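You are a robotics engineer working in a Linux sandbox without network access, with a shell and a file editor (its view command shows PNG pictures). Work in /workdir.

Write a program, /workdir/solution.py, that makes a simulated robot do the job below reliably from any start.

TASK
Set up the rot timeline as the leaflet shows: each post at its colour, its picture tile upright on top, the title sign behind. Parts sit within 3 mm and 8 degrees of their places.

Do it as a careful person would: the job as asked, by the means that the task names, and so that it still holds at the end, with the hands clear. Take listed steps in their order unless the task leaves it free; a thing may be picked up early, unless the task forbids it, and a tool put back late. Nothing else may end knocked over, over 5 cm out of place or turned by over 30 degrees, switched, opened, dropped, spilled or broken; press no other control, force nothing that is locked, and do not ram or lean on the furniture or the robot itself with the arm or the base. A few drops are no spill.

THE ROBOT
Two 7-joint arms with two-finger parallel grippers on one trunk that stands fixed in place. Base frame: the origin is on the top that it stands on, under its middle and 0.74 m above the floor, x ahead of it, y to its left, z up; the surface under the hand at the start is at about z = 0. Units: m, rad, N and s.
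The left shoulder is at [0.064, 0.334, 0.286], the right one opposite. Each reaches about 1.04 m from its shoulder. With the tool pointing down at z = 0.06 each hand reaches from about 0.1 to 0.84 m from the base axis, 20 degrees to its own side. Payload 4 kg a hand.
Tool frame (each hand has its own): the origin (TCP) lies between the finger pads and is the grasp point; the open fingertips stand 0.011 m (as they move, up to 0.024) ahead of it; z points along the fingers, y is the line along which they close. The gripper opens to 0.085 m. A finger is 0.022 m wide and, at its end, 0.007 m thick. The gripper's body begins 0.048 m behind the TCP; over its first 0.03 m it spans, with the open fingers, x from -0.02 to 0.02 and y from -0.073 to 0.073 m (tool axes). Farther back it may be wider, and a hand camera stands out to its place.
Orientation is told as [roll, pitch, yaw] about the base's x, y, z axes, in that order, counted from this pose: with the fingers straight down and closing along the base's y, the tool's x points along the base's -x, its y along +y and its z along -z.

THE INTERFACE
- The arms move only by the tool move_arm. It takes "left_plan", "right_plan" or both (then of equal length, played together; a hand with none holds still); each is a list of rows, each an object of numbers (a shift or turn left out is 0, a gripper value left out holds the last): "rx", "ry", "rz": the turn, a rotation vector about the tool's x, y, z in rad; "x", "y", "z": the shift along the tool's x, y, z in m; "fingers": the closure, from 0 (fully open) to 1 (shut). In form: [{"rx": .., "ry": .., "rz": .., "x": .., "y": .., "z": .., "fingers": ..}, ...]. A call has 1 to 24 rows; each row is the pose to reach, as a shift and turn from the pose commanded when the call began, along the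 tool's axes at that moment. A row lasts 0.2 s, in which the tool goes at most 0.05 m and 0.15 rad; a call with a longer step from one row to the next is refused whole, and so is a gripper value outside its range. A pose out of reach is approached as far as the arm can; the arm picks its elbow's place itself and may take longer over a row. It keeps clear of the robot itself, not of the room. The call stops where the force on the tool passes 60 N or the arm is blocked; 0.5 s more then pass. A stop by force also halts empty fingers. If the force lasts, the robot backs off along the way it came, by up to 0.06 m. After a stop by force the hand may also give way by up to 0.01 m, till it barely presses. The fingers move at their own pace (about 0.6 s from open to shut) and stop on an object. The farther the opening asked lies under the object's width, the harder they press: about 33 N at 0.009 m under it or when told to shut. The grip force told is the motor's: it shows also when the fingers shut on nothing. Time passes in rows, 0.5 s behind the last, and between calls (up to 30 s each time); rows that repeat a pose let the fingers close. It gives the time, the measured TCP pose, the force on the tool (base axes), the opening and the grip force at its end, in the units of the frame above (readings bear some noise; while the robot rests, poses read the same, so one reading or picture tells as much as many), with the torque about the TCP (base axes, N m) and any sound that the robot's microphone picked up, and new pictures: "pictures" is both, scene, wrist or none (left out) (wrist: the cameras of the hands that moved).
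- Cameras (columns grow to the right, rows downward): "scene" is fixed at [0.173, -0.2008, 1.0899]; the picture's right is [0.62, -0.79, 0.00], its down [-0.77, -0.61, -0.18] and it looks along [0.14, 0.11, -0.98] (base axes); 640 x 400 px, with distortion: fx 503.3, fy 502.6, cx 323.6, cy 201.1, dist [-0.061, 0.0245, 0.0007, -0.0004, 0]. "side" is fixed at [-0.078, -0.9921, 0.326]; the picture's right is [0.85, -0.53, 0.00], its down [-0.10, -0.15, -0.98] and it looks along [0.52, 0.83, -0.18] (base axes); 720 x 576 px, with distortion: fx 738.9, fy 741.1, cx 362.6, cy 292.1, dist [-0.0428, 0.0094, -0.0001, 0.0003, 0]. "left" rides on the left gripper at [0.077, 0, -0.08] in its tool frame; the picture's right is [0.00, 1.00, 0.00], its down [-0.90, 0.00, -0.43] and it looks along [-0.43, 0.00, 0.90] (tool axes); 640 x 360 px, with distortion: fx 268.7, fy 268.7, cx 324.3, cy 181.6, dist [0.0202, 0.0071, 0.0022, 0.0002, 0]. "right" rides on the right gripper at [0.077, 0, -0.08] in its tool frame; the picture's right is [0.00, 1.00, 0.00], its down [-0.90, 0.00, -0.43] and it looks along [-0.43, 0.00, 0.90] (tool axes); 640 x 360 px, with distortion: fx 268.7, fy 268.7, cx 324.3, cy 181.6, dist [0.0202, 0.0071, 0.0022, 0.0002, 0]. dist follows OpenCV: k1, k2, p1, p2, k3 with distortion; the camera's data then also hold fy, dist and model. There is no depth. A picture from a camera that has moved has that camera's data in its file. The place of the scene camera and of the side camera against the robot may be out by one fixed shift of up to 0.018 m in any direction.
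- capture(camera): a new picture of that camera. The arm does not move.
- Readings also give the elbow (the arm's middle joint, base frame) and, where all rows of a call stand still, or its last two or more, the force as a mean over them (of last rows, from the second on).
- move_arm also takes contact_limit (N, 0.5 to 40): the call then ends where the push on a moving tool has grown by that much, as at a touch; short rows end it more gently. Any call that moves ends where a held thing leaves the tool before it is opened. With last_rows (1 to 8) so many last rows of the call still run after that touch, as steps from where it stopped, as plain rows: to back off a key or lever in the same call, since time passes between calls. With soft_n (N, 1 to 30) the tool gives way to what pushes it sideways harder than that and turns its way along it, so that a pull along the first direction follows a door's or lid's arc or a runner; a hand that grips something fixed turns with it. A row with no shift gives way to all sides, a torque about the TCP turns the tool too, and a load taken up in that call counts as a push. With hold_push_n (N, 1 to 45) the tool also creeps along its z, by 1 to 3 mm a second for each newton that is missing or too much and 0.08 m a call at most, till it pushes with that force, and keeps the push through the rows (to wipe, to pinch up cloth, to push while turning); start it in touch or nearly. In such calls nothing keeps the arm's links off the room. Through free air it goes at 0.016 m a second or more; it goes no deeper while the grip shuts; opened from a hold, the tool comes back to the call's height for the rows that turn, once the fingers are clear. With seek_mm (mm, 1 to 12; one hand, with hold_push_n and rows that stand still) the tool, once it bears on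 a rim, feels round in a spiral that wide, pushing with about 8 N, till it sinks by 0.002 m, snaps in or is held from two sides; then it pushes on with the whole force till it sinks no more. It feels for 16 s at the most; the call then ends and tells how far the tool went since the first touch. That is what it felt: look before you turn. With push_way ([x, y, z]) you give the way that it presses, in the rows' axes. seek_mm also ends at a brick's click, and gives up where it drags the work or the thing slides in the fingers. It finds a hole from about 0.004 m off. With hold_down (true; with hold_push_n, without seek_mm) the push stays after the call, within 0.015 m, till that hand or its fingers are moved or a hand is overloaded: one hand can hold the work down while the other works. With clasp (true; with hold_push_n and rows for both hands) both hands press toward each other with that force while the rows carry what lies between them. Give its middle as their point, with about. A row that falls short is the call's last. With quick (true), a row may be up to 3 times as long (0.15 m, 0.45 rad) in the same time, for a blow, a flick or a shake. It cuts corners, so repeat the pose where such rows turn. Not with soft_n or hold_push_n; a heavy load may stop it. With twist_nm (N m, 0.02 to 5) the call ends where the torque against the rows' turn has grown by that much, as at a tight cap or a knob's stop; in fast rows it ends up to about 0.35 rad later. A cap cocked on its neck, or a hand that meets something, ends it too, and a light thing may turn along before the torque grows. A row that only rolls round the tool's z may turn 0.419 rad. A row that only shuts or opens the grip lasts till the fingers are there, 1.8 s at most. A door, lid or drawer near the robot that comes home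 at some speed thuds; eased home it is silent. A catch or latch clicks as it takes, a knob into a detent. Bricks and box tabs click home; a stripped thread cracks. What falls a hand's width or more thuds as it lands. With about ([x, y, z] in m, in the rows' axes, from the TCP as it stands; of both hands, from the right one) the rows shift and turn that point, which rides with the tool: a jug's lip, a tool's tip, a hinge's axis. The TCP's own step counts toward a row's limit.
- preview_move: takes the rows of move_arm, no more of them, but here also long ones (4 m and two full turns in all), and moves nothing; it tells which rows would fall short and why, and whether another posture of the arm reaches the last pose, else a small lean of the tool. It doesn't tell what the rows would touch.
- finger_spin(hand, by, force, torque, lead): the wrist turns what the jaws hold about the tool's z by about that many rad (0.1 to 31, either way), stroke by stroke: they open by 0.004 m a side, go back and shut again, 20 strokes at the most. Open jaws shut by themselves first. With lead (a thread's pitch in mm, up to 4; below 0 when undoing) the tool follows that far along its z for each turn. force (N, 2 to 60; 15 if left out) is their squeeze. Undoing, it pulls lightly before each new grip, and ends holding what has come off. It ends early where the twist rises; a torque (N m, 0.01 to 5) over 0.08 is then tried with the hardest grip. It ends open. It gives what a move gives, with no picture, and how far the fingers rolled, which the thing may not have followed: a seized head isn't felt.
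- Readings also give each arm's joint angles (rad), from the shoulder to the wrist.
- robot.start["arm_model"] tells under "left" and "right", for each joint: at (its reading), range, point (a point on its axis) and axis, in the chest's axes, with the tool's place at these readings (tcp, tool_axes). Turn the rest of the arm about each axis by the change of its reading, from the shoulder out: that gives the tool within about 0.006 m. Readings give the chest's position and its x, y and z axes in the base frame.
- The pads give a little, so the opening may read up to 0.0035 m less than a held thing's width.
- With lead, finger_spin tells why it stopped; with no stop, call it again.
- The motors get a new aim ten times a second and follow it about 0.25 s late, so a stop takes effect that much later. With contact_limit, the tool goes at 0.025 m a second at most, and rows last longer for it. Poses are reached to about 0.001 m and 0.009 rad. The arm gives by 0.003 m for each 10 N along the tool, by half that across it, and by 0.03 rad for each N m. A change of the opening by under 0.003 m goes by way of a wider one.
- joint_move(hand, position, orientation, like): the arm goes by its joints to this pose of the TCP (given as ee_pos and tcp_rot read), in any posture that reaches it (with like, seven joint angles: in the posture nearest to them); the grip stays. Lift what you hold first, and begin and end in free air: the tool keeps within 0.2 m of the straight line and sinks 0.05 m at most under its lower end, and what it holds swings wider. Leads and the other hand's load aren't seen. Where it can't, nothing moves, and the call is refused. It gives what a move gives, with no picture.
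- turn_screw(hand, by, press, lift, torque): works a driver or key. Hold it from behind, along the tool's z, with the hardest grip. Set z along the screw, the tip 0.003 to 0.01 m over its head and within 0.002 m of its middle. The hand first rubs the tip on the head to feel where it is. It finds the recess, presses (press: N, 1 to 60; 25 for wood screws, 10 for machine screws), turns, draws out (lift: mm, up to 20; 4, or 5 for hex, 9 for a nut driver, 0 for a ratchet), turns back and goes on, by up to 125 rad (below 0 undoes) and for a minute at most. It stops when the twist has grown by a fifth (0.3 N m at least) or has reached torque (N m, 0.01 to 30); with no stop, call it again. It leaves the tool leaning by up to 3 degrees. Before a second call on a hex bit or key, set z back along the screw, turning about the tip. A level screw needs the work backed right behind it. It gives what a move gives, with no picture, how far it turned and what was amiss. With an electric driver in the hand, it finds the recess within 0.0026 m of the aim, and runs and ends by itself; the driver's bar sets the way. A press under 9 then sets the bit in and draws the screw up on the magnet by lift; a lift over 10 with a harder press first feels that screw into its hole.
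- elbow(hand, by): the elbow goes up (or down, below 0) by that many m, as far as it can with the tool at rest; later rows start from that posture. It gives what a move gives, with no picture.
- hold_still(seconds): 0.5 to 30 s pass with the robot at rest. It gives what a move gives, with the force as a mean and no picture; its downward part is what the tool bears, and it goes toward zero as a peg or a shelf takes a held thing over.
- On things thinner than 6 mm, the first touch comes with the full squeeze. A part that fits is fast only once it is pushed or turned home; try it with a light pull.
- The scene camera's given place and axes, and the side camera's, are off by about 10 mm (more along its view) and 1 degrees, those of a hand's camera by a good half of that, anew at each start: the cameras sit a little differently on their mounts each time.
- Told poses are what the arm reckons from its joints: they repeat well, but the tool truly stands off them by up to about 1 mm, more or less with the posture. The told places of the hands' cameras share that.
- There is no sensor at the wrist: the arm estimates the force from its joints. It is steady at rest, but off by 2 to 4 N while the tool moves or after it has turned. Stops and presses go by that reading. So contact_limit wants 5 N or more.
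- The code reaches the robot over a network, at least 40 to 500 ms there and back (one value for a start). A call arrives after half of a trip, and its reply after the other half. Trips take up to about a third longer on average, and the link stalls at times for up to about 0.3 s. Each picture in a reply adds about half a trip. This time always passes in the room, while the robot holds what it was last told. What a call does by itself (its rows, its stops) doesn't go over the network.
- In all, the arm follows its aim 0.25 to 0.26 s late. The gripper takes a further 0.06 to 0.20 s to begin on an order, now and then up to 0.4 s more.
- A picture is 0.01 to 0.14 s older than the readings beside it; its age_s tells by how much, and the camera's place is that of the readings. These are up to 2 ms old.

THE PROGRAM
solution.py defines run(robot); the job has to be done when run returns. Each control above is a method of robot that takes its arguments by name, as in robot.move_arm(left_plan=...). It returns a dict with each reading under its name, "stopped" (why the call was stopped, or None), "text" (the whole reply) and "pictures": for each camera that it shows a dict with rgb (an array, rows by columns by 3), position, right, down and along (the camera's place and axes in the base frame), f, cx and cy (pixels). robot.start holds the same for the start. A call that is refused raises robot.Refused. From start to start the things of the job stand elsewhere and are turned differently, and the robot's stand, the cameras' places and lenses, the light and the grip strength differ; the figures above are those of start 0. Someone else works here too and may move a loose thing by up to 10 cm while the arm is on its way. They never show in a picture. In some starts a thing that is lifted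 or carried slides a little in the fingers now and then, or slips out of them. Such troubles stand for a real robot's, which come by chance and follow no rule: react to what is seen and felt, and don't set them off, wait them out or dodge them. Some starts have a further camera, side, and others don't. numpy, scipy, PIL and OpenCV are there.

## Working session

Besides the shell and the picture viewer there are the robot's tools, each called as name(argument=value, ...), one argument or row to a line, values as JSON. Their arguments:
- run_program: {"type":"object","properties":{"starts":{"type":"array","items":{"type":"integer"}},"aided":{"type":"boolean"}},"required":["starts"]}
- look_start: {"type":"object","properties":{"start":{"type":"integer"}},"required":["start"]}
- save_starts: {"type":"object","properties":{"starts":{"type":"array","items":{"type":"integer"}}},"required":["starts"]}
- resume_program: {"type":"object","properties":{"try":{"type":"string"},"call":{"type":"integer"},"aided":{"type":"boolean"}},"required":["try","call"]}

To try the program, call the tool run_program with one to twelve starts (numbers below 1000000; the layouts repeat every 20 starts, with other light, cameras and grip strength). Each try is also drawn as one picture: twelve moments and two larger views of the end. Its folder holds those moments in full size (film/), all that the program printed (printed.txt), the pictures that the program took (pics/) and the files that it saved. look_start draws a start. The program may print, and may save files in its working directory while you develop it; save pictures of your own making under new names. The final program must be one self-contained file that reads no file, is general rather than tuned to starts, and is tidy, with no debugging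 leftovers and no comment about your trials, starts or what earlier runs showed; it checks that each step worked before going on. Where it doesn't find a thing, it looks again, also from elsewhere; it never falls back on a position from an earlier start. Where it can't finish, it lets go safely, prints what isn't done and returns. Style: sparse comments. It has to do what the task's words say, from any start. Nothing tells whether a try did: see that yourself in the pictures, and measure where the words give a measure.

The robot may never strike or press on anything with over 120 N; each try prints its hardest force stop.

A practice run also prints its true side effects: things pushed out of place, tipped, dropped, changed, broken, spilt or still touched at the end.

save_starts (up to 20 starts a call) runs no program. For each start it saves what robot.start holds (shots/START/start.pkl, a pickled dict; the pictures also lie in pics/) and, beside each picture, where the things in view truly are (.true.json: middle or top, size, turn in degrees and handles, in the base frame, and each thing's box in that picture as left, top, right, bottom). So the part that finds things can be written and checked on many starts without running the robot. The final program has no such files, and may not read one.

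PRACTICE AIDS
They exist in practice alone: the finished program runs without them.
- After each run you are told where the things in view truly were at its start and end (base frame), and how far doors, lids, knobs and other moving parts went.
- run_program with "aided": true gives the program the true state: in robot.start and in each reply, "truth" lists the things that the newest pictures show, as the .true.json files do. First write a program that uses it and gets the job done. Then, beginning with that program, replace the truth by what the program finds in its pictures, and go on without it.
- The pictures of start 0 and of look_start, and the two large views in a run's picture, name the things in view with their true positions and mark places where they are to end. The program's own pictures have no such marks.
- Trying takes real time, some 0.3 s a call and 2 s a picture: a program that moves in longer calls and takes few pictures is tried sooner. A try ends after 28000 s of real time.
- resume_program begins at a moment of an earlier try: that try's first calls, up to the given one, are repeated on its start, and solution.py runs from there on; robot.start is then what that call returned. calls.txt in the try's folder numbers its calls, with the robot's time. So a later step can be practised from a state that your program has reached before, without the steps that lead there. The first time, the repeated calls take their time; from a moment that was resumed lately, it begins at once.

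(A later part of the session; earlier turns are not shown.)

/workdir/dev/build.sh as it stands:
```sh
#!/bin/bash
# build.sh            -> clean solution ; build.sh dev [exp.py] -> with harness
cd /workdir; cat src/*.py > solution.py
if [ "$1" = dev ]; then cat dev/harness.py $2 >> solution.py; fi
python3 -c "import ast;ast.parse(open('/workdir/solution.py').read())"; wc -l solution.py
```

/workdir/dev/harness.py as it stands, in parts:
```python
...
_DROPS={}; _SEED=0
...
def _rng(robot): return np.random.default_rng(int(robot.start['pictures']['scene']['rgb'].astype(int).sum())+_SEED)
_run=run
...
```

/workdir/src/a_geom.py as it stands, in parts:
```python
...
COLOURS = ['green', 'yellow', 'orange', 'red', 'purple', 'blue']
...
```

```bash
cd /workdir && cat src/b_vision.py
```

```text
# ---------------------------------------------------------------- vision

class View:
    """A picture with its camera's pose and lens."""

    def __init__(self, picture, mount=np.eye(4), hand=None, gains=1):
        self.image = cv2.GaussianBlur(np.float32(picture['rgb'] * gains), (0, 0), 0.7)
        self.told = axes(picture['right'], picture['down'], picture['along'], 1000 * np.array(picture['position']))
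        self.pose, self.hand = self.told @ mount, hand
        self.focus = np.array([picture['f'], picture.get('fy', picture['f'])])
        self.centre = np.array([picture['cx'], picture['cy']])
        self.lens = picture.get('dist', np.zeros(5))

    def project(self, points, pose=None):
        q = apply(inv(self.pose if pose is None else pose), points)
        x, y = np.moveaxis(q[..., :2] / np.maximum(q[..., 2:], 1), -1, 0)
        k1, k2, p1, p2, k3 = self.lens
        r = np.minimum(x * x + y * y, 3)
        g = 1 + r * (k1 + r * (k2 + r * k3))
        return np.stack([x * g + 2 * p1 * x * y + p2 * (r + 2 * x * x),
                         y * g + p1 * (r + 2 * y * y) + 2 * p2 * x * y], -1) * self.focus + self.centre

    def sample(self, pixels, image=None, border=cv2.BORDER_CONSTANT):
        return cv2.remap(self.image if image is None else image, pixels.astype(np.float32), None,
                         cv2.INTER_LINEAR, borderMode=border)

    def sees(self, points, bodies):
        pixels = self.project(points)
        seen = ((pixels > 5) & (pixels < np.array(self.image.shape[1::-1]) - 6)).all(1)
        for body in bodies:
            seen &= ~body.hides(self.pose[:3, 3], points, -0.15)
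        if self.hand is not None:
            seen &= ~self.hand.hides(self.pose[:3, 3], points, 0.8)
        return seen

    def cover(self, bodies):
        """The pixels that these bodies take up."""
        mask = np.zeros(self.image.shape[:2], np.uint8)
        for box in (box for body in bodies for box in apply(body.pose, body.corners())):
            if apply(inv(self.pose), box)[:, 2].min() > 5:
                cv2.fillConvexPoly(mask, cv2.convexHull(np.int32(np.rint(self.project(box)))), 1)
        return cv2.dilate(mask, np.ones((5, 5), np.uint8)) > 0

    def tint(self, part):
        """How much each pixel has of the part's colour, from 0 to 1."""
        def chroma(rgb):
            r, g, b = np.moveaxis(rgb, -1, 0)
            return (r - (g + b) / 2 + 0.866j * (g - b)) / (r + g + b + 80)

        ratio = chroma(self.image) / chroma(PAINTS[part.index])
        tint = np.minimum(np.abs(ratio), 1) * np.exp(-(np.angle(ratio, True) / HUE_SPREADS[part.index]) ** 2)
        return np.float32(tint if part.kind == 'tile' else np.clip((tint - 0.3) / 0.45, 0, 1))


def edge_profiles(view, body, others, nudges, offsets):
    """Edge strength across each visible outline point, how each nudge of the body moves that point, and its weight."""
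    seen = view.sees(apply(body.pose, body.points), [body, *others])
    points, ways = body.points[seen], body.ways[seen]
    pixels = view.project(apply(body.pose, points))
    along = view.project(apply(body.pose, points + ways)) - pixels
    scale = norm(along, axis=1)
    along /= scale[:, None] + 1e-9
    across = along[:, ::-1] * [-1, 1]
    apart = pixels[None] - pixels[:, None]
    side, ahead = np.abs((apart * across[:, None]).sum(2)), np.abs((apart * along[:, None]).sum(2))
    beside = (side < 2.8) & (ahead < 5) & (np.abs(along @ along.T) > 0.9)
    weights = body.weights[seen] * scale ** 0.3 / np.maximum(1, beside @ (scale * body.spacing / 10))
    weights /= 1 + 3 * (beside & (side > 0.8)).any(1)
    clear = scale > 0.15
    if not clear.any():
        return np.zeros((0, len(offsets))), np.zeros((0, len(nudges))), np.zeros(0)
    points, pixels, along, across = points[clear], pixels[clear], along[clear], across[clear]
    line = pixels[:, None] + offsets[:, None] * across[:, None]
    colour = np.mean([view.sample(line + k * along[:, None], border=cv2.BORDER_REPLICATE)
                      for k in (-1.5, -0.5, 0.5, 1.5)], 0)
    change = 4 * gaussian_filter1d(colour, 2, axis=1, order=1)
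    darker = ((view.project(apply(body.pose, points + body.darker[seen][clear])) - pixels) * across).sum(1)
    strength = norm(change, axis=2) * (change.sum(2) * darker[:, None] < 1e-3)
    slopes = ((view.project(apply(body.pose @ nudges, points)) - pixels) * across).sum(2).T
    return strength, slopes, weights[clear]


def align(views, body, others, shift, turn, pivot=(0, 0, 0)):
    """Moves a body onto its edges in the views, from a pose known to about shift (mm) and turn (degrees)
    along its own axes. Returns the share of its outline that was found."""
    start, total = body.pose @ at(*pivot), np.zeros(6)
    sigma = np.r_[np.broadcast_to(shift, 3), np.broadcast_to(turn, 3) * DEG]
    steps = np.diag(sigma) / 100
    nudges = at(*pivot) @ frame(steps[:, :3], steps[:, 3:]) @ inv(at(*pivot))
    for span in (24, 24, 4, 4):
        offsets = np.arange(-span, span + 0.1, 0.25)
        profiles = [edge_profiles(view, body, others, nudges, offsets) for view in views]
        strength, slopes, weights = map(np.concatenate, zip(*profiles))
        if len(slopes) < 8:
            return 0
        slopes, rows, move = 100 * slopes, np.arange(len(slopes)), np.zeros(6)
        floor = 1.5 + 1.5 * np.percentile(strength[strength > 0], 25)
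        if span > 4:
            merit = np.maximum(strength - gaussian_filter1d(strength, 8, axis=1), 0)
            merit = merit / (merit + floor / 2)
            moves, spread = np.zeros((1, 6)), 1.3
            for blur, keep in ((5, 200), (4, 100), (3, 50), (3, 25), (3, 25), (2, 12), (2, 1)):
                scatter = RNG.normal(size=(2000, 6)) * RNG.choice([spread, 1.5], (2000, 6), p=[0.85, 0.15])
                moves = np.vstack([moves, moves[RNG.integers(len(moves), size=2000)] + scatter])
                cells = np.clip(np.rint(4 * (moves @ slopes.T + span)), 0, 8 * span).astype(int)
                score = 10 * gaussian_filter1d(merit, blur, axis=1)[rows, cells] @ weights
                score -= 0.5 * ((total + moves) ** 2).sum(1)
                moves, spread = moves[np.argsort(-score)[:keep]], spread / 2
            move = moves[0]
        for _ in range(6):
            near = np.abs(offsets - (slopes @ move)[:, None])[:, 1:-1] < 2
            a, b, c = strength[:, :-2], strength[:, 1:-1], strength[:, 2:]
            peaks = b * (near & (b >= a) & (b > c))
            k = peaks.argmax(1)
            a, b, c = a[rows, k], b[rows, k], c[rows, k]
            edge = offsets[k + 1] + np.clip((a - c) / (8 * np.minimum(a - 2 * b + c, -1e-6)), -0.2, 0.2)
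            miss = edge - slopes @ move
            found = peaks[rows, k] > floor
            weight = 12 * weights * found * b ** 2 / (b ** 2 + 9 * floor ** 2) / (1 + (miss / 0.5) ** 2)
            move = np.linalg.solve((slopes.T * weight) @ slopes + np.eye(6), (slopes.T * weight) @ edge - total)
        total += move
        body.pose = start @ frame((total * sigma)[:3], (total * sigma)[3:]) @ inv(at(*pivot))
    return np.average(found & (np.abs(miss) < 0.9), weights=weights)


def sheet(across, along):
    """A grid of points in the plane z = 0."""
    x, y = np.meshgrid(across, along, indexing='ij')
    return np.stack([x, y, 0 * x], -1)


def spot_base(view, near, reach, yaws, cell):
    """Best match of the base's coloured strip and holes within reach of a pose: (score, pose)."""
    grid = sheet(np.arange(-42, 43, cell), np.arange(-174, 175, cell))
    pattern = np.full(grid.shape, BROWN, np.float32)
    inks = [(225, 215, 200)] + [(55, 30, 12)] * 6 + list(PAINTS) + [(55, 30, 12)]
    for (low, high), ink in zip([block(LABEL_X, 0, 26, 336, 0, 0)] + BASE_MARKS, inks):
        pattern[((grid[..., :2] >= low[:2]) & (grid[..., :2] <= high[:2])).all(2)] = ink
    opponent = np.float32([[1, -1, 0], [0.5, 0.5, -1], [0.15, 0.15, 0.15]]).T
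    pattern = cv2.GaussianBlur(pattern, (0, 0), 0.8) @ opponent
    reach = cell * (reach // cell)
    ground = sheet(np.arange(-42 - reach, 43 + reach, cell), np.arange(-174 - reach, 175 + reach, cell))
    best = (-1, near)
    for yaw in yaws:
        pose = near @ spun(z=yaw * DEG)
        seen = view.sample(view.project(apply(pose @ at(z=BASE_TOP), ground))) @ opponent
        _, score, _, (j, i) = cv2.minMaxLoc(cv2.matchTemplate(seen, pattern, cv2.TM_CCOEFF_NORMED))
        if score > best[0]:
            best = (score, pose @ at(cell * i - reach, cell * j - reach))
    return best


def hand_eye(views, sightings):
    """The camera's mount and the base's pose that agree with the base as each view shows it."""
    points = next(outline(BASE_MARKS, 15))
    seen = [v.sees(apply(pose, points), []) for v, pose in zip(views, sightings)]
    pixels = [v.project(apply(pose, points[k])) for v, pose, k in zip(views, sightings, seen)]

    def unpack(x):
        return frame(x[:3], x[3:6] * DEG), frame((x[6], x[7], 0), (0, 0, x[8] * DEG))

    def misses(x):
        mount, pose = unpack(x)
        return np.concatenate([(v.project(apply(pose, points[k]), v.told @ mount) - p).ravel()
                               for v, p, k in zip(views, pixels, seen)] + [x[:3] / 6, x[3:6]])

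    fit = least_squares(misses, np.r_[np.zeros(6), sightings[0][:2, 3], turn_of(sightings[0])[2] / DEG])
    return (*unpack(fit.x), np.sqrt(np.mean(fit.fun ** 2)))


def balance(view, base):
    """Channel gains that give the labels on the base their own colours."""
    spots = sheet([-9, 9], np.arange(-20, 21, 4))
    seen = [view.sample(view.project(apply(base @ at(LABEL_X, y, LABEL_TOP), spots))) for y in STATIONS]
    return PAINTS.sum(0) / np.median(seen, (1, 2)).sum(0)


class Evidence:
    """Rates poses of a part by where its colour shows in some views."""

    def __init__(self, part, views, lookalikes=(), screens=()):
        self.part, self.views, self.maps = part, views, []
        for view in views:
            tint = view.tint(part) * (1 - 0.8 * view.cover(lookalikes))
            free = (~view.cover(screens) | (tint > 0.5)) & ~view.cover([view.hand])
            self.maps.append(np.float32(np.dstack([tint * free, free])))

    def rate(self, poses, blur=0.3):
        maps = [cv2.GaussianBlur(m, (0, 0), blur) for m in self.maps]
        votes, scores = self.part.votes, []
        for chunk in np.array_split(poses, len(poses) // 4000 + 1):
            tint, free = np.moveaxis(np.mean([view.sample(view.project(self.part.facing_probes(chunk, view.pose[:3, 3])), m)
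                                              for view, m in zip(self.views, maps)], 0), 2, 0)
            groups = (votes > 0, votes < 0)
            scores.append(sum(tint[:, k] @ votes[k] / np.maximum(free[:, k].mean(1), 0.65) for k in groups))
        return np.concatenate(scores)

    def climb(self, poses, shift, turn):
        """The best pose near these ones, and its score; shift and turn are the first round's scatter."""
        middle = at(z=self.part.tall / 2)
        for scale in 0.7 ** np.arange(6):
            noise = scale * RNG.normal(size=(2, 1500, 3))
            tries = poses[RNG.integers(len(poses), size=1500)] @ middle @ frame(shift * noise[0], turn * DEG * noise[1])
            poses = np.concatenate([poses, tries @ inv(middle)])
            scores = self.rate(poses, 0.3 + 0.4 * shift * scale)
            poses = poses[np.argsort(-scores)[:max(5, int(40 * scale ** 2))]]
        return poses[0], scores.max()

    def guesses(self, poses, apart, count):
        """A few distinct poses that fit well, with their scores, the best first."""
        poses, finds = poses[np.argsort(-self.rate(poses, 2))[:2000]], []
        lever = 0 if self.part.kind == 'tile' else self.part.tall / 2
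        while len(poses) and len(finds) < count:
            off = inv(poses[0]) @ poses
            near = (norm((poses - poses[0]) @ [0, 0, self.part.tall / 2, 1], axis=1)
                    + lever * norm(off[:, :3, 2] - [0, 0, 1], axis=1) + 20 * norm(off[:, 1:3, 0], axis=1)) < apart
            finds.append(self.climb(poses[near][:40], 3, 7))
            poses = poses[~near]
        return sorted(finds, key=lambda find: -find[1])


def resting_poses(part, centre, reach, supports, count):
    """Random ways for a part to lie, stand or lean on the supports round a point."""
    kind = RNG.random(count)[:, None]
    flat, upright = np.array([0, np.pi / 2, 0]), np.zeros(3)
    turns = np.where(kind < 0.65, flat, upright) + (kind > 0.4) * (kind < 0.65) * RNG.normal(0, 0.3, (count, 3))
    turns = np.where(kind > 0.75, Rotation.random(count, RNG).as_rotvec(), turns)
    places = np.c_[centre[:2] + RNG.uniform(-reach, reach, (count, 2)), np.zeros(count)]
    poses = frame(places, RNG.uniform(-np.pi, np.pi, (count, 1)) * [0, 0, 1]) @ frame(0 * turns, turns)
    poses = poses @ at(z=-part.tall / 2)
    span = np.arange(-reach - 100, reach + 100, 2.0)
    ground = np.max([body.height(centre[:2] + sheet(span, span)[..., :2]) for body in supports], 0)
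    points = apply(poses, np.r_[part.corners().reshape(-1, 3), [(x, 0, part.tall / 2) for x in (-part.thick / 2, part.thick / 2)]])
    i, j = np.moveaxis(np.rint((points[..., :2] - centre[:2] - span[0]) / 2).astype(int), -1, 0)
    poses[:, 2, 3] += (ground[i, j] - points[..., 2]).max(1)
    return poses


def tile_picture(view, pose, others):
    """The colours on the face of a tile that is turned to the camera; NaN where it is hidden."""
    if apply(inv(pose), view.pose[None, :3, 3])[0, 0] > 0:
        pose = pose @ spun(z=np.pi)
    run = np.arange(-14.0, 14.1)
    points = apply(pose @ at(-1.5, 0, 20) @ spun(y=-np.pi / 2), sheet(run, run))
    colours = np.log(view.sample(view.project(points)) + 10)
    colours[~view.sees(points.reshape(-1, 3), others).reshape(points.shape[:2])] = np.nan
    return colours


def likeness(a, b):
    both = ~np.isnan(a + b).any(2)
    if both.sum() < 200:
        return 0
    a, b = a[both] - a[both].mean(0), b[both] - b[both].mean(0)
    return (a * b).sum() / (norm(a) * norm(b) + 1e-9)
```

```bash
cd /workdir && cat src/c_arm.py
```

```text
# ---------------------------------------------------------------- arms

DOWN = spun(y=np.pi)
CEILING = 245


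def pointing(yaw, x, y, z):
    return at(x, y, z) @ spun(z=yaw * DEG) @ DOWN


def raised(pose, z):
    return at(z=z - pose[2, 3]) @ pose


class Arm:
    def __init__(self, robot, side):
        self.robot, self.side, self.sign = robot, side, 1 if side == 'left' else -1
        self.shoulder = np.array([60, 330 * self.sign, 286])
        self.rest = self.mirrored(90, 290, 570, 220)
        self.mount, self.gains = np.eye(4), 1
        self.held = self.grip = self.span = None
        self.read(robot.start)

    def mirrored(self, yaw, x, y, z):
        """A pose given for the left hand, as this hand would take it."""
        return pointing(yaw * self.sign, x, y * self.sign, z)

    def read(self, reply):
        turn = Rotation.from_euler('xyz', reply[self.side + '_tcp_rot']).as_rotvec()
        self.pose = frame(1000 * np.array(reply[self.side + '_ee_pos']), turn) @ DOWN
        self.width = 1000 * reply[self.side + '_opening']
        self.joints = reply[self.side + '_joint angles']
        self.elbow = 1000 * np.array(reply[self.side + '_elbow']) - self.shoulder
        if self.held:
            part = self.held
            part.pose = self.pose @ self.grip
            if self.width < 0.6 * self.span or 'left the tool' in (reply['stopped'] or ''):
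                self.held, part.lost = None, True
                raise Trouble(f'the {part.name} slipped out')
        return reply

    def body(self):
        return hand_body(self.width, self.pose)

    def look(self):
        picture = self.robot.capture(camera=self.side)['pictures'][self.side]
        return View(picture, self.mount, self.body(), self.gains)

    def wrist(self, pose):
        return (pose @ at(z=-309.5))[:3, 3] - self.shoulder

    def attitude(self, pose):
        """The tool's lean from straight down, its yaw, and how far that turns the last joint from its middle."""
        axis = np.cross([0, 0, -1], pose[:3, 2])
        lean = axis / (norm(axis) + 1e-9) * np.arctan2(norm(axis), -pose[2, 2])
        middle = np.pi + np.arctan2(*self.wrist(pose)[1::-1])
        twist = wrap(turn_of(frame(turn=-lean) @ pose @ DOWN)[2] - middle)
        return lean, middle + twist, twist

    def strain(self, pose):
        return abs(self.attitude(pose)[2] + 0.8 * self.sign)

    def reaches(self, pose, spare=0):
        wrist = self.wrist(pose)
        return (245 + spare < norm(wrist) < 700 and wrist[0] > 70 + 3 * spare
                and abs(self.attitude(pose)[2]) < (150 - spare) * DEG)

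    def path(self, start, goal, step):
        (lean, yaw, _), (last_lean, last_yaw, _) = self.attitude(start), self.attitude(goal)
        swing = wrap(last_yaw - yaw) if abs(wrap(last_yaw - yaw)) < 0.3 else last_yaw - yaw
        way = goal[:3, 3] - start[:3, 3]
        count = int(max(norm(way) / step, (norm(last_lean - lean) + abs(swing)) / 0.13)) + 1
        t = np.arange(1, count + 1)[:, None] / count
        return (frame(start[:3, 3] + t * way, lean + t * (last_lean - lean))
                @ frame(0 * t * way, (yaw + t * swing) * [0, 0, 1]) @ DOWN)

    def play(self, rows, **options):
        return self.read(self.robot.move_arm(**{self.side + '_plan': rows}, **options))['stopped']

    def go(self, goal, step=35, touch=None, turning=True):
        """Moves straight to a pose. With touch (N) it ends at a contact, and tells whether there was one."""
        options = {'contact_limit': touch} if touch else {}
        for _ in range(6):
            steps = inv(self.pose) @ self.path(self.pose, goal, step)
            rows = np.c_[steps[:, :3, 3] / 1000, turn_of(steps) * turning][:24].tolist()
            stopped = self.play([dict(zip(('x', 'y', 'z', 'rx', 'ry', 'rz'), row)) for row in rows], **options)
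            if stopped and touch:
                return True
            if stopped:
                raise Trouble(f'the {self.side} arm was stopped: {stopped}')
            if len(steps) <= 24:
                return False

    def move(self, goal):
        for _ in range(4):
            off = inv(self.pose) @ goal
            if norm(off[:3, 3]) < 2.5 and norm(turn_of(off)) < 0.04:
                return
            self.go(goal)
            self.raise_elbow()
        raise Trouble(f'the {self.side} arm falls short')

    def shift(self, way, step=20, touch=None):
        return self.go(at(*way) @ self.pose, step, touch, turning=False)

    def open(self, width):
        self.play([{'fingers': 1 - min(width, 85) / 85}])

    def raise_elbow(self):
        aside = np.cross(self.wrist(self.pose), [0, 0, 1])
        if abs(self.elbow @ aside) > 130 * norm(aside):
            self.read(self.robot.elbow(hand=self.side, by=0.3))

    def wound_up(self):
        return abs(self.joints[0]) > 2.3 or abs(self.joints[2]) > 1.6

    def unfold(self):
        """Brings the arm into its elbow-up posture, out on its own side."""
        x, y, z = self.pose[:3, 3]
        self.shift((min(330 - x, 0), 0, np.clip(z, 220, 280) - z), 35)
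        place = np.array([310, 330 * self.sign, 220])
        self.shift(place - self.pose[:3, 3], 35)
        self.read(self.robot.elbow(hand=self.side, by=0.3))
        self.read(self.robot.joint_move(hand=self.side, position=(place / 1000).tolist(),
                                        orientation=[0, 0, self.sign * np.pi / 2], like=[0, 0, 0, 2.2, 0, 0.94, np.pi / 2]))
        self.go(self.rest)
```

```bash
cd /workdir && sed -n 1,420p src/d_job.py
```

```text
# ---------------------------------------------------------------- the job

LANE = 110
NUDGES = [(0, 0), (0, 0.8), (0, -0.8), (0.8, 0), (-0.8, 0), (0.8, 0.8), (-0.8, -0.8), (-0.8, 0.8), (0.8, -0.8),
          (0, 1.7), (0, -1.7), (1.7, 0), (-1.7, 0), (0, 2.6), (0, -2.6)]
SHOWS = {'post': 0.3, 'tile': 0.15, 'sign': 0.3}


def top_grips(part, aside=0):
    """Tool poses, in the part's frame, that hold its two faces from above."""
    height = part.tall + {'post': 2, 'tile': 1, 'sign': -6}[part.kind]
    return [pointing(yaw, 0, aside, height) for yaw in (90, 270)]


def other_grips(part):
    """(use, tool pose in the part's frame, width held) for a part that does not stand upright."""
    x, y, z = np.eye(3)

    def grip(point, way, closing, span, deep):
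        for side in (closing, -closing):
            yield axes(np.cross(side, way), side, way, np.array(point) + way * (deep - fingertips(span))), span

    grips = []
    for s in (1, -1):
        if part.kind == 'tile':
            grips += [('pass', *g) for g in grip((0, 0, 20), s * x, y, 40, 1.2)]
            grips += [('lay', *g) for g in grip((0, 0, 20), s * x, z, 40, 1.2)]
            grips += [('lay', *g) for way in (y, z) for g in grip((0, 0, 20), s * way, x, 3, -4)]
        if part.kind == 'post':
            for height in np.arange(part.tall - 38, 9, -14):
                grips += [('pass', *g) for g in grip((0, 0, height), s * x, y, 14, 5)]
                grips += [('lay', *g) for g in grip((0, 0, height), s * y, x, 14, 5)]
            grips += [('lay', *g) for g in grip((0, 0, part.tall - 8), s * x, y, 48, 5)]
            grips += [('lay', *g) for g in grip((0, 14 * s, part.tall - 8), -s * y, x, 14, 8)]
            grips += [('lay', *g) for g in grip((0, 0, 0), z, (x if s > 0 else y), 14, 20)]
    return grips


class Job:
    def __init__(self, robot):
        self.robot = robot
        self.left, self.right = self.arms = Arm(robot, 'left'), Arm(robot, 'right')
        self.active = self.right
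        self.posts = [Part('post', i) for i in range(6)]
        self.tiles = [Part('tile', i) for i in range(6)]
        self.sign = Part('sign')
        self.parts = self.posts + self.tiles + [self.sign]
        self.base, self.board, self.leaflet = Body(BASE, None, BASE_MARKS), Body(TABLE + BOARD), Body(LEAFLET)
        self.fixtures = [self.board, self.base, self.leaflet, Body(MAST, at())]

    # -------- what is where

    def known(self, left_out=None):
        return [p for p in self.parts if p.pose is not None and not p.lost and p is not left_out]

    def around(self, left_out=None):
        return [body for body in self.fixtures if body is not left_out] + self.known(left_out)

    def on_board(self, pose):
        return (inv(self.board.pose) @ pose)[:3, 3]

    def seat(self, part):
        if part.kind == 'post':
            return self.base.pose @ at(0, STATIONS[part.index], BASE_TOP - part.depth)
        if part.kind == 'sign':
            return self.base.pose @ at(*SIGN_SLOT, BASE_TOP - part.depth)
        post = self.posts[part.index]
        return self.facing(post.pose) @ at(z=post.tall - part.depth)

    def facing(self, pose):
        """Of a part's two like ways round, the one that agrees with the base."""
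        return pose if pose[:3, 0] @ self.base.pose[:3, 0] > 0 else pose @ spun(z=np.pi)

    def sits(self, part):
        middle = at(z=part.tall / 2)
        off = inv(self.seat(part) @ middle) @ self.facing(part.pose) @ middle
        return not part.lost and norm(off[:3, 3]) < 2.6 and norm(turn_of(off)) < 7 * DEG

    def guesses(self, part, views, point, reach, apart):
        """Likely poses of a loose part within reach of a point, with their scores."""
        others = self.known(part)
        label = Body([BASE_MARKS[6 + part.index]], self.base.pose)
        twins = [p for p in others if p.index == part.index or (p is self.sign and part.index == 5)]
        poses = np.concatenate([resting_poses(part, point, reach, self.fixtures[:2], 80000),
                                resting_poses(part, point, reach, self.fixtures[:2] + others, 20000)])
        return Evidence(part, views, [label] + twins, others).guesses(poses, apart, 6)

    # -------- moving clear of things

    def other(self, arm):
        return self.right if arm is self.left else self.left

    def clearance(self, arm, poses, width, bodies):
        hand = hand_body(width)
        gaps = [hand.gap(body, poses).min() for body in bodies]
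        if arm.held:
            gaps += [arm.held.gap(body, poses @ arm.grip).min() for body in bodies]
        return min(gaps)

    def leg(self, arm, start, end):
        """The two poses raised to the lowest height at which the way between them is clear, or None."""
        bodies = self.around(arm.held) + [self.other(arm).body()]
        for z in [*np.arange(max(start[2, 3], end[2, 3]), CEILING, 6), CEILING]:
            ends = raised(start, z), raised(end, z)
            if self.clearance(arm, np.r_[ends[:1], arm.path(*ends, 8)], arm.width, bodies) > 6:
                return ends

    def travel(self, arm, goal, via=()):
        """Goes to a pose by way of some points on the board, or along the lane if that way is not clear."""
        for points in (via, [(LANE, self.on_board(pose)[1]) for pose in (arm.pose, goal)]):
            stops = [at(*((self.board.pose @ at(*point))[:3, 3] - goal[:3, 3])) @ goal for point in points] + [goal]
            route = [arm.pose]
            for stop in stops:
                route += self.leg(arm, route[-1], stop) or ()
            if len(route) == 2 * len(stops) + 1:
                for pose in route[1:] + [goal]:
                    arm.move(pose)
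                return
        raise Trouble(f'no clear way for the {arm.side} hand')

    def park(self, arm):
        if norm((arm.pose - arm.rest)[:3, 3]) > 20:
            self.travel(arm, arm.rest)
        if arm.wound_up():
            arm.unfold()

    def use(self, arm):
        self.park(self.other(arm))
        if arm.wound_up() and not arm.held:
            self.park(arm)
        self.active = arm
        return arm

    def arm_for(self, point):
        across = self.on_board(at(*point))[1]
        return self.active if abs(across) < 180 else self.left if across > 0 else self.right

    def watch(self, arm, point, yaw, distance, aside=(0, 0)):
        """A picture of a point from above, as near as the things round it allow."""
        self.use(arm)
        x, y, z = self.on_board(at(*point)) + [*aside, 0]
        wish = self.board.pose @ pointing(yaw * arm.sign, x, y, z) @ at(0.22 * distance - 77, 0, 80 - distance)
        wish = raised(wish, min(wish[2, 3], CEILING))
        retreat = self.board.pose @ at(LANE, self.on_board(wish)[1], CEILING)
        for share in np.linspace(0, 1, 26):
            goal = at(*(share * (retreat - wish)[:3, 3])) @ wish
            twist = arm.attitude(goal)[2]
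            goal = goal @ spun(z=twist - np.clip(twist, -2.3, 2.3))
            column = np.array([raised(goal, z) for z in np.linspace(goal[2, 3], CEILING, 6)])
            if arm.reaches(goal, 10) and self.clearance(arm, column, arm.width, self.around()) > 10:
                break
        self.travel(arm, goal)
        return arm.look()

    # -------- getting to know the table

    def place_kit(self, pose):
        self.base.pose = self.board.pose = self.leaflet.pose = pose

    def find_base(self):
        scene = View(self.robot.capture(camera='scene')['pictures']['scene'])
        score, pose = spot_base(scene, at(350), 400, range(-90, 91, 3), 4)
        for arm, y in ((self.left, 200), (self.left, 0), (self.right, 200)):
            if score > 0.6:
                break
            arm.go(arm.mirrored(180, 300, y, CEILING))
            score, pose = spot_base(arm.look(), at(300, y * arm.sign), 300, range(-90, 91, 3), 4)
            arm.go(arm.rest)
        if score <= 0.6:
            raise Trouble('the base is not to be seen')
        self.place_kit(pose)

    def calibrate(self, arm):
        """Finds how the hand's camera sits, and the base's exact pose, from three sides."""
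        for height in (170, 190, 210):
            views, sightings = [], []
            for yaw, x, y in ((90, 20, 110), (90, 20, -60), (180, 0, 0)):
                self.use(arm).move(self.board.pose @ arm.mirrored(yaw, x, y, height))
                view = arm.look()
                base = Body(BASE, spot_base(view, self.base.pose, 50, range(-5, 6), 2)[1], BASE_MARKS)
                align([view], base, [], (3, 3, 7), 1, (0, 0, BASE_TOP))
                if align([view], base, [], 2, 0.5, (0, 0, BASE_TOP)) > 0.6:
                    views.append(view)
                    sightings.append(base.pose)
            if len(views) == 3:
                mount, pose, miss = hand_eye(views, sightings)
                if miss < 1:
                    views[2].pose = views[2].told @ mount
                    arm.mount, arm.gains = mount, arm.gains * balance(views[2], pose)
                    return self.place_kit(pose)
        raise Trouble(f'the {arm.side} camera does not make out the base')

    def survey(self, arm, parts, sites, stops):
        """Tells which part stands at which site of a rack."""
        views = []
        for stop in stops:
            self.travel(self.use(arm), self.board.pose @ arm.mirrored(90, *stop))
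            views.append(arm.look())
        sites = np.array([self.board.pose @ at(*site) for site in sites])
        poses = np.concatenate(sites[:, None] @ frame(RNG.normal(size=(60, 3)) * [1, 1, 0.5]))
        scores = np.array([[Evidence(part, [view]).rate(poses) for view in views] for part in parts])
        scores = scores.reshape(len(parts), len(views), len(sites), -1).max((1, 3))
        for i, j in zip(*linear_sum_assignment(-scores)):
            parts[i].pose = sites[j]

    def begin(self):
        for arm in (self.right, self.left):
            arm.unfold()
            arm.open(18)
        self.find_base()
        self.calibrate(self.right)
        self.sign.pose = self.board.pose @ at(*SIGN_SITE)
        self.survey(self.right, self.tiles, TILE_SITES, [(120, 290, 130), (120, 350, 130), (45, 350, 130), (45, 290, 130)])
        self.calibrate(self.left)
        self.survey(self.left, self.posts, POST_SITES, [(85, 300, 200), (85, 380, 200)])

    # -------- looking at a part

    def turn_upright(self, part, views):
        """Of the four ways that a tile can be turned in its plane, takes the one that its picture shows."""
        others = self.around(part)
        views = [v for v in views if abs(apply(inv(part.pose), v.pose[None, :3, 3])[0, 0]) > 30]
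        if part.picture is None:
            if views and part.pose[2, 2] > 0.98:
                part.picture = tile_picture(views[0], part.pose, others)
            return
        turns = [part.pose @ at(z=20) @ spun(x=k * np.pi / 2) @ at(z=-20) for k in range(4)]
        part.pose = max(turns, key=lambda t: sum(likeness(part.picture, tile_picture(v, t, others)) for v in views))

    def sight(self, part):
        """Measures an upright part where it is thought to be; False if it is not there."""
        before = part.pose = self.facing(part.pose)
        aside = {'post': 0, 'tile': 65, 'sign': -50}[part.kind]
        if part.kind == 'tile' and self.on_board(part.pose)[0] > 85:
            aside = -aside
        view = self.watch(self.arm_for(part.point(0)), part.point(part.tall), 90, 125, (aside, 0))
        share = align([view], part, self.around(part), (1.5, 1.5, 1), (1, 2.5, 1), (0, 0, 5))
        if share < 0.55 or Evidence(part, [view]).rate(part.pose[None])[0] < SHOWS[part.kind]:
            part.pose = before
            return False
        if part.kind == 'tile':
            self.turn_upright(part, [view])
        return True

    def examine(self, part, point):
        """Measures a part that lies near a point in any attitude, from four sides; False if it is not there."""
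        arm, others, pivot = self.arm_for(point), self.around(part), (0, 0, part.tall / 2)
        views = [self.watch(arm, point, yaw, 130 + part.tall, aside) for yaw, aside in
                 ((180, (0, 60)), (180, (0, -60)), (90, (-60, 0)), (90, (60, 0)))]
        fits = []
        for part.pose, score in self.guesses(part, views, point, 15 + part.tall / 3, 20):
            align(views, part, others, 2, 4, pivot)
            fits.append((align(views, part, others, 1, 2, pivot), score, part.pose))
        share, score, part.pose = max(fits, key=lambda fit: fit[0] + fit[1] / 2)
        if share < 0.5 or score < SHOWS[part.kind]:
            return False
        if part.kind == 'tile':
            self.turn_upright(part, views)
        part.lost = False
        return True

    def find(self, part):
        """Searches for a part, first round the place where it was last known."""
        part.lost = True
        last, middle = part.pose, at(z=part.tall / 2)
        spots = apply(self.board.pose, sheet([70], np.arange(-400, 401, 160)).reshape(-1, 3))
        for spot in [(last @ middle)[:3, 3], *spots[np.argsort(norm(spots - last[:3, 3], axis=1))]]:
            spot = np.r_[spot[:2], 20]
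            arm = self.use(self.arm_for(spot))
            arm.open(10)
            views = [self.watch(arm, spot, yaw, 290) for yaw in (90, 270, 180)]
            for pose, score in self.guesses(part, views, spot, 150, 60)[:2]:
                if score > SHOWS[part.kind] and self.examine(part, (pose @ middle)[:3, 3]):
                    return
        part.pose = last
        raise Impasse(f'the {part.name} is not to be found')

    def locate(self, part):
        if part.lost or part.pose[2, 2] < 0.98 or not self.sight(part):
            self.find(part)

    # -------- handling

    def choose_grip(self, part):
        """The best arm and grip for a part as it is now: (arm, use, tool pose, grip, width held, opening)."""
        grips = [('place', grip, part.thick) for aside in (0, -13, 13) for grip in top_grips(part, aside)]
        grips += other_grips(part)
        choices = []
        for (use, grip, span), arm in itertools.product(grips, self.arms):
            swings = [(a, 0) for a in (20, -20, 40, -40) if use == 'lay']
            for swing, lean in [(0, lean) for lean in (0, 0.6, 1.3, 2.4)] + swings:
                tips = at(z=fingertips(span) - 3)
                turned = grip @ tips @ spun(y=swing * DEG) @ inv(tips) @ at(z=-abs(swing) / 8)
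                tool = at(*part.point(0)) @ spun(y=lean * DEG) @ at(*-part.point(0)) @ part.pose @ turned
                slant = norm(arm.attitude(tool)[0]) / DEG
                if slant > 55 or not arm.reaches(tool):
                    continue
                for spare in (16, 8):
                    way_in = tool @ frame(np.arange(0, -41, -10)[:, None] * [0, 0, 1])
                    ground = self.clearance(arm, way_in, span + spare, self.fixtures)
                    room = self.clearance(arm, way_in, span + spare, self.known(part))
                    cost = ({'place': 0, 'pass': 60, 'lay': 150}[use] + slant + abs(swing) + 2 * lean
                            + 30 * (arm is not self.active) + 5 * arm.strain(tool) + abs(spare - 16 + 8 * (span == 40))
                            + 4 * max(0, 4 - room) + 20 * max(0, -ground) + 2 * abs(grip[1, 3]))
                    if room > 0.5 and ground > -2:
                        choices.append((cost, arm, use, tool, inv(turned), span, span + spare))
        if not choices:
            raise Impasse(f'no grip on the {part.name} is free')
        return min(choices, key=lambda choice: choice[0])[1:]

    def seize(self, arm, part, tool, grip, span):
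        """Closes the fingers on a part and checks that they hold it."""
        arm.open(0)
        if abs(arm.width - span) > 1 + span / 10:
            arm.open(span + 16)
            raise Trouble(f'the grip on the {part.name} is not right')
        off = inv(arm.pose) @ tool
        arm.held, arm.span = part, span
        arm.grip = frame(off[:3, 3] * [1, 0, 1], turn_of(off) * [0, 1, 0]) @ grip

    def let_go(self, arm, spare=12, back=40):
        arm.held = None
        arm.open(arm.span + spare)
        arm.shift(-back * arm.pose[:3, 2])

    def pick(self, part):
        """Lifts a part; returns the arm that holds it and what that grip is good for."""
        arm, use, tool, grip, span, opening = self.choose_grip(part)
        self.use(arm).open(opening)
        self.travel(arm, tool @ at(z=-40))
        if span == 40:
            arm.go(tool @ at(z=-10), 4, touch=10)
            arm.go(tool @ at(z=-5), 3, touch=10)
            arm.go(tool @ at(z=6), 1, touch=5, turning=False)
        elif not arm.go(tool @ at(z=-3), 4, touch=10):
            arm.go(tool, 3, touch=10)
        if norm((arm.pose - tool)[:3, 3]) > 4:
            raise Trouble(f'the hand met something on its way to the {part.name}')
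        if span == 40:
            tool = tool @ at(z=(inv(tool) @ arm.pose)[2, 3])
        self.seize(arm, part, tool, grip, span)
        arm.shift((0, 0, 24), 8)
        return arm, use

    def hand_over(self, giver):
        """Passes a part that was lifted lying down to the other hand, which takes it by its top."""
        part, taker = giver.held, self.other(giver)
        across = np.array([0, -giver.sign, 0])
        way, up = (across - [0, 0, 1]) / 2 ** 0.5, (across + [0, 0, 1]) / 2 ** 0.5
        own = inv(giver.grip)[:3, 2] * [1, 1, 0]
        own /= norm(own)
        pose = (self.board.pose @ axes(way, up, np.cross(way, up), (LANE + 20, 0, 120))
                @ inv(axes(own, (0, 0, 1), np.cross(own, (0, 0, 1)), (0, 0, part.tall))))
        self.travel(giver, pose @ inv(giver.grip))
        grip = min(top_grips(part), key=lambda g: abs(taker.attitude(part.pose @ g)[2]))
        tool = part.pose @ grip
        taker.open(part.thick + 16)
        self.travel(taker, tool @ at(z=-60))
        giver.open(0)
        if taker.go(tool @ at(z=-4), 4, touch=8) or taker.go(tool, 3, touch=8):
            raise Trouble(f'the hands met while passing the {part.name}')
        self.seize(taker, part, tool, inv(grip), part.thick)
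        self.let_go(giver, 14, 60)
        return self.use(taker)

    def lay_down(self, arm):
        """Puts a part on the open board, as flat as the grip allows, for a better grip."""
        part = arm.held
        tool_way, face = inv(arm.grip)[:3, 2], np.array([1.0, 0, 0])
        face *= 1 if face @ tool_way > 0 else -1
        apart = np.arccos(np.clip(face @ tool_way, -1, 1))
        axis = np.cross(tool_way, face)
        down = Rotation.from_rotvec(axis / (norm(axis) + 1e-9) * min(apart, 40 * DEG)).apply(tool_way)
        tilted = frame(turn=Rotation.align_vectors([[0, 0, -1]], [down])[0].as_rotvec()) @ at(z=-part.tall / 2)
        choices = []
        for yaw, y in itertools.product(range(0, 360, 30), (0, 80, -80)):
            pose = self.board.pose @ at(LANE + 15, y) @ spun(z=yaw * DEG) @ tilted
            pose = at(z=BOARD_TOP + 12 - apply(pose, part.corners())[..., 2].min()) @ pose
            tool = pose @ inv(arm.grip)
            if arm.reaches(tool) and self.clearance(arm, tool, arm.width, self.around(part)) > 4:
                choices.append((abs(y) / 100 + abs(pose[0, 2]) + arm.strain(tool) / 10, tool))
        if not choices:
            raise Trouble(f'no room to lay the {part.name} down')
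        self.travel(arm, min(choices, key=lambda choice: choice[0])[1])
        arm.shift((0, 0, -18), 1.5, touch=5)
        self.let_go(arm, 30)
        part.lost = True

    def aim(self, arm, part):
        """Carries a part to its seat, and measures both there."""
        hover = self.seat(part) @ at(z=part.depth + 26)
        arm.grip = min((arm.grip, arm.grip @ spun(z=np.pi)), key=lambda grip: arm.strain(hover @ inv(grip)))
        hover = hover @ inv(arm.grip) @ at(x=-40 * (part.kind == 'tile'))
        here, there = self.on_board(arm.pose)[1], self.on_board(hover)[1]
        lane = 85 if abs(here) > 200 and part is not self.sign else LANE
        self.travel(arm, hover, [(lane, here), (LANE, there)] if abs(here - there) > 60 else ())
        view = arm.look()
        slide = 4 if part.kind == 'post' else 0.3
        align([view], part, [], (0.5, 0.4, slide), (0.25, 0.3, 0.2), (0, 0, part.tall - 10))
        arm.grip = inv(arm.pose) @ part.pose
        if part.kind == 'tile':
            holder = self.posts[part.index]
            shift, turn, pivot = (1, 1, 0.5), (0.3, 0.3, 1.5), (0, 0, holder.tall)
        else:
            holder = self.base
            shift, turn, pivot = (1.5, 1.5, 0.6), (0.1, 0.1, 0.3), (0, there, BASE_TOP)
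        before = holder.pose
        if align([view], holder, self.around(holder), shift, turn, pivot) < 0.55:
            holder.pose = before

    def lower(self, arm, rim):
        """Lowers the held part until it touches; tells how far its foot then is under the rim."""
        part = arm.held
        for height, step in ((8, 4), (4, 4), (-part.depth - 4, 1.5)):
            if arm.go(rim @ at(z=height) @ inv(arm.grip), step, touch=6, turning=height > 0):
                break
        return rim[2, 3] - part.pose[2, 3]
```

```bash
cd /workdir && sed -n 421,900p src/d_job.py
```

```text
    def insert(self, arm, part):
        self.aim(arm, part)
        rim = self.seat(part) @ at(z=part.depth)
        rim = frame(rim[:3, 3], turn_of(rim) * [0, 0, 1])
        self.travel(arm, rim @ at(z=15) @ inv(arm.grip))
        for attempt, (x, y) in enumerate(NUDGES):
            sunk = self.lower(arm, rim @ at(x, y))
            if sunk > 3.5:
                if sunk < part.depth - 1.5:
                    arm.shift((0, 0, sunk - part.depth - 3), 1.5, touch=10)
                return self.let_go(arm)
            arm.shift((0, 0, 12 + 8 * (attempt == 0)))
            if attempt == 0:
                # A touch beside the opening tells how far the part has slid in the fingers.
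                arm.shift(-4.5 * rim[:3, 0])
                arm.shift((0, 0, -24), 1.5, touch=7)
                arm.grip = inv(arm.pose) @ raised(part.pose, rim[2, 3])
                arm.shift((0, 0, 12))
        raise Trouble(f'the {part.name} does not go in')

    def set_up(self, part):
        for _ in range(10):
            try:
                self.locate(part)
                if self.sits(part):
                    return True
                arm, use = self.pick(part)
                if use == 'lay':
                    self.lay_down(arm)
                else:
                    self.insert(self.hand_over(arm) if use == 'pass' else arm, part)
            except Trouble as trouble:
                print(trouble)
                self.withdraw()
                if isinstance(trouble, Impasse):
                    break
        return False

    def withdraw(self):
        for arm in sorted(self.arms, key=lambda arm: arm.held is not None):
            if arm.held:
                arm.shift((0, 0, 20))
                self.lay_down(self.use(arm))
            elif arm.pose[2, 3] < 190:
                arm.shift(-40 * arm.pose[:3, 2])


def run(robot):
    job = Job(robot)
    job.begin()
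    for group in (job.posts, job.tiles, [job.sign]):
        for _ in range(2):
            group = [part for part in group if not job.set_up(part)]
        if group:
            print('not done:', *[part.name for part in group])
            break
    for arm in job.arms:
        job.park(arm)
```

```bash
cd /workdir && cat > dev/exp_drop.py <<'E'
def experiment(robot):
    g=_rng(robot)
    _DROPS[COLOURS[g.integers(6)]+' post']=[float(g.uniform(60,330))]
    _DROPS[COLOURS[g.integers(6)]+' tile']=[float(g.uniform(60,330))]
    print('drops',_DROPS)
    _run(robot)
E
dev/build.sh dev dev/exp_drop.py
```

```text
1147 solution.py
```

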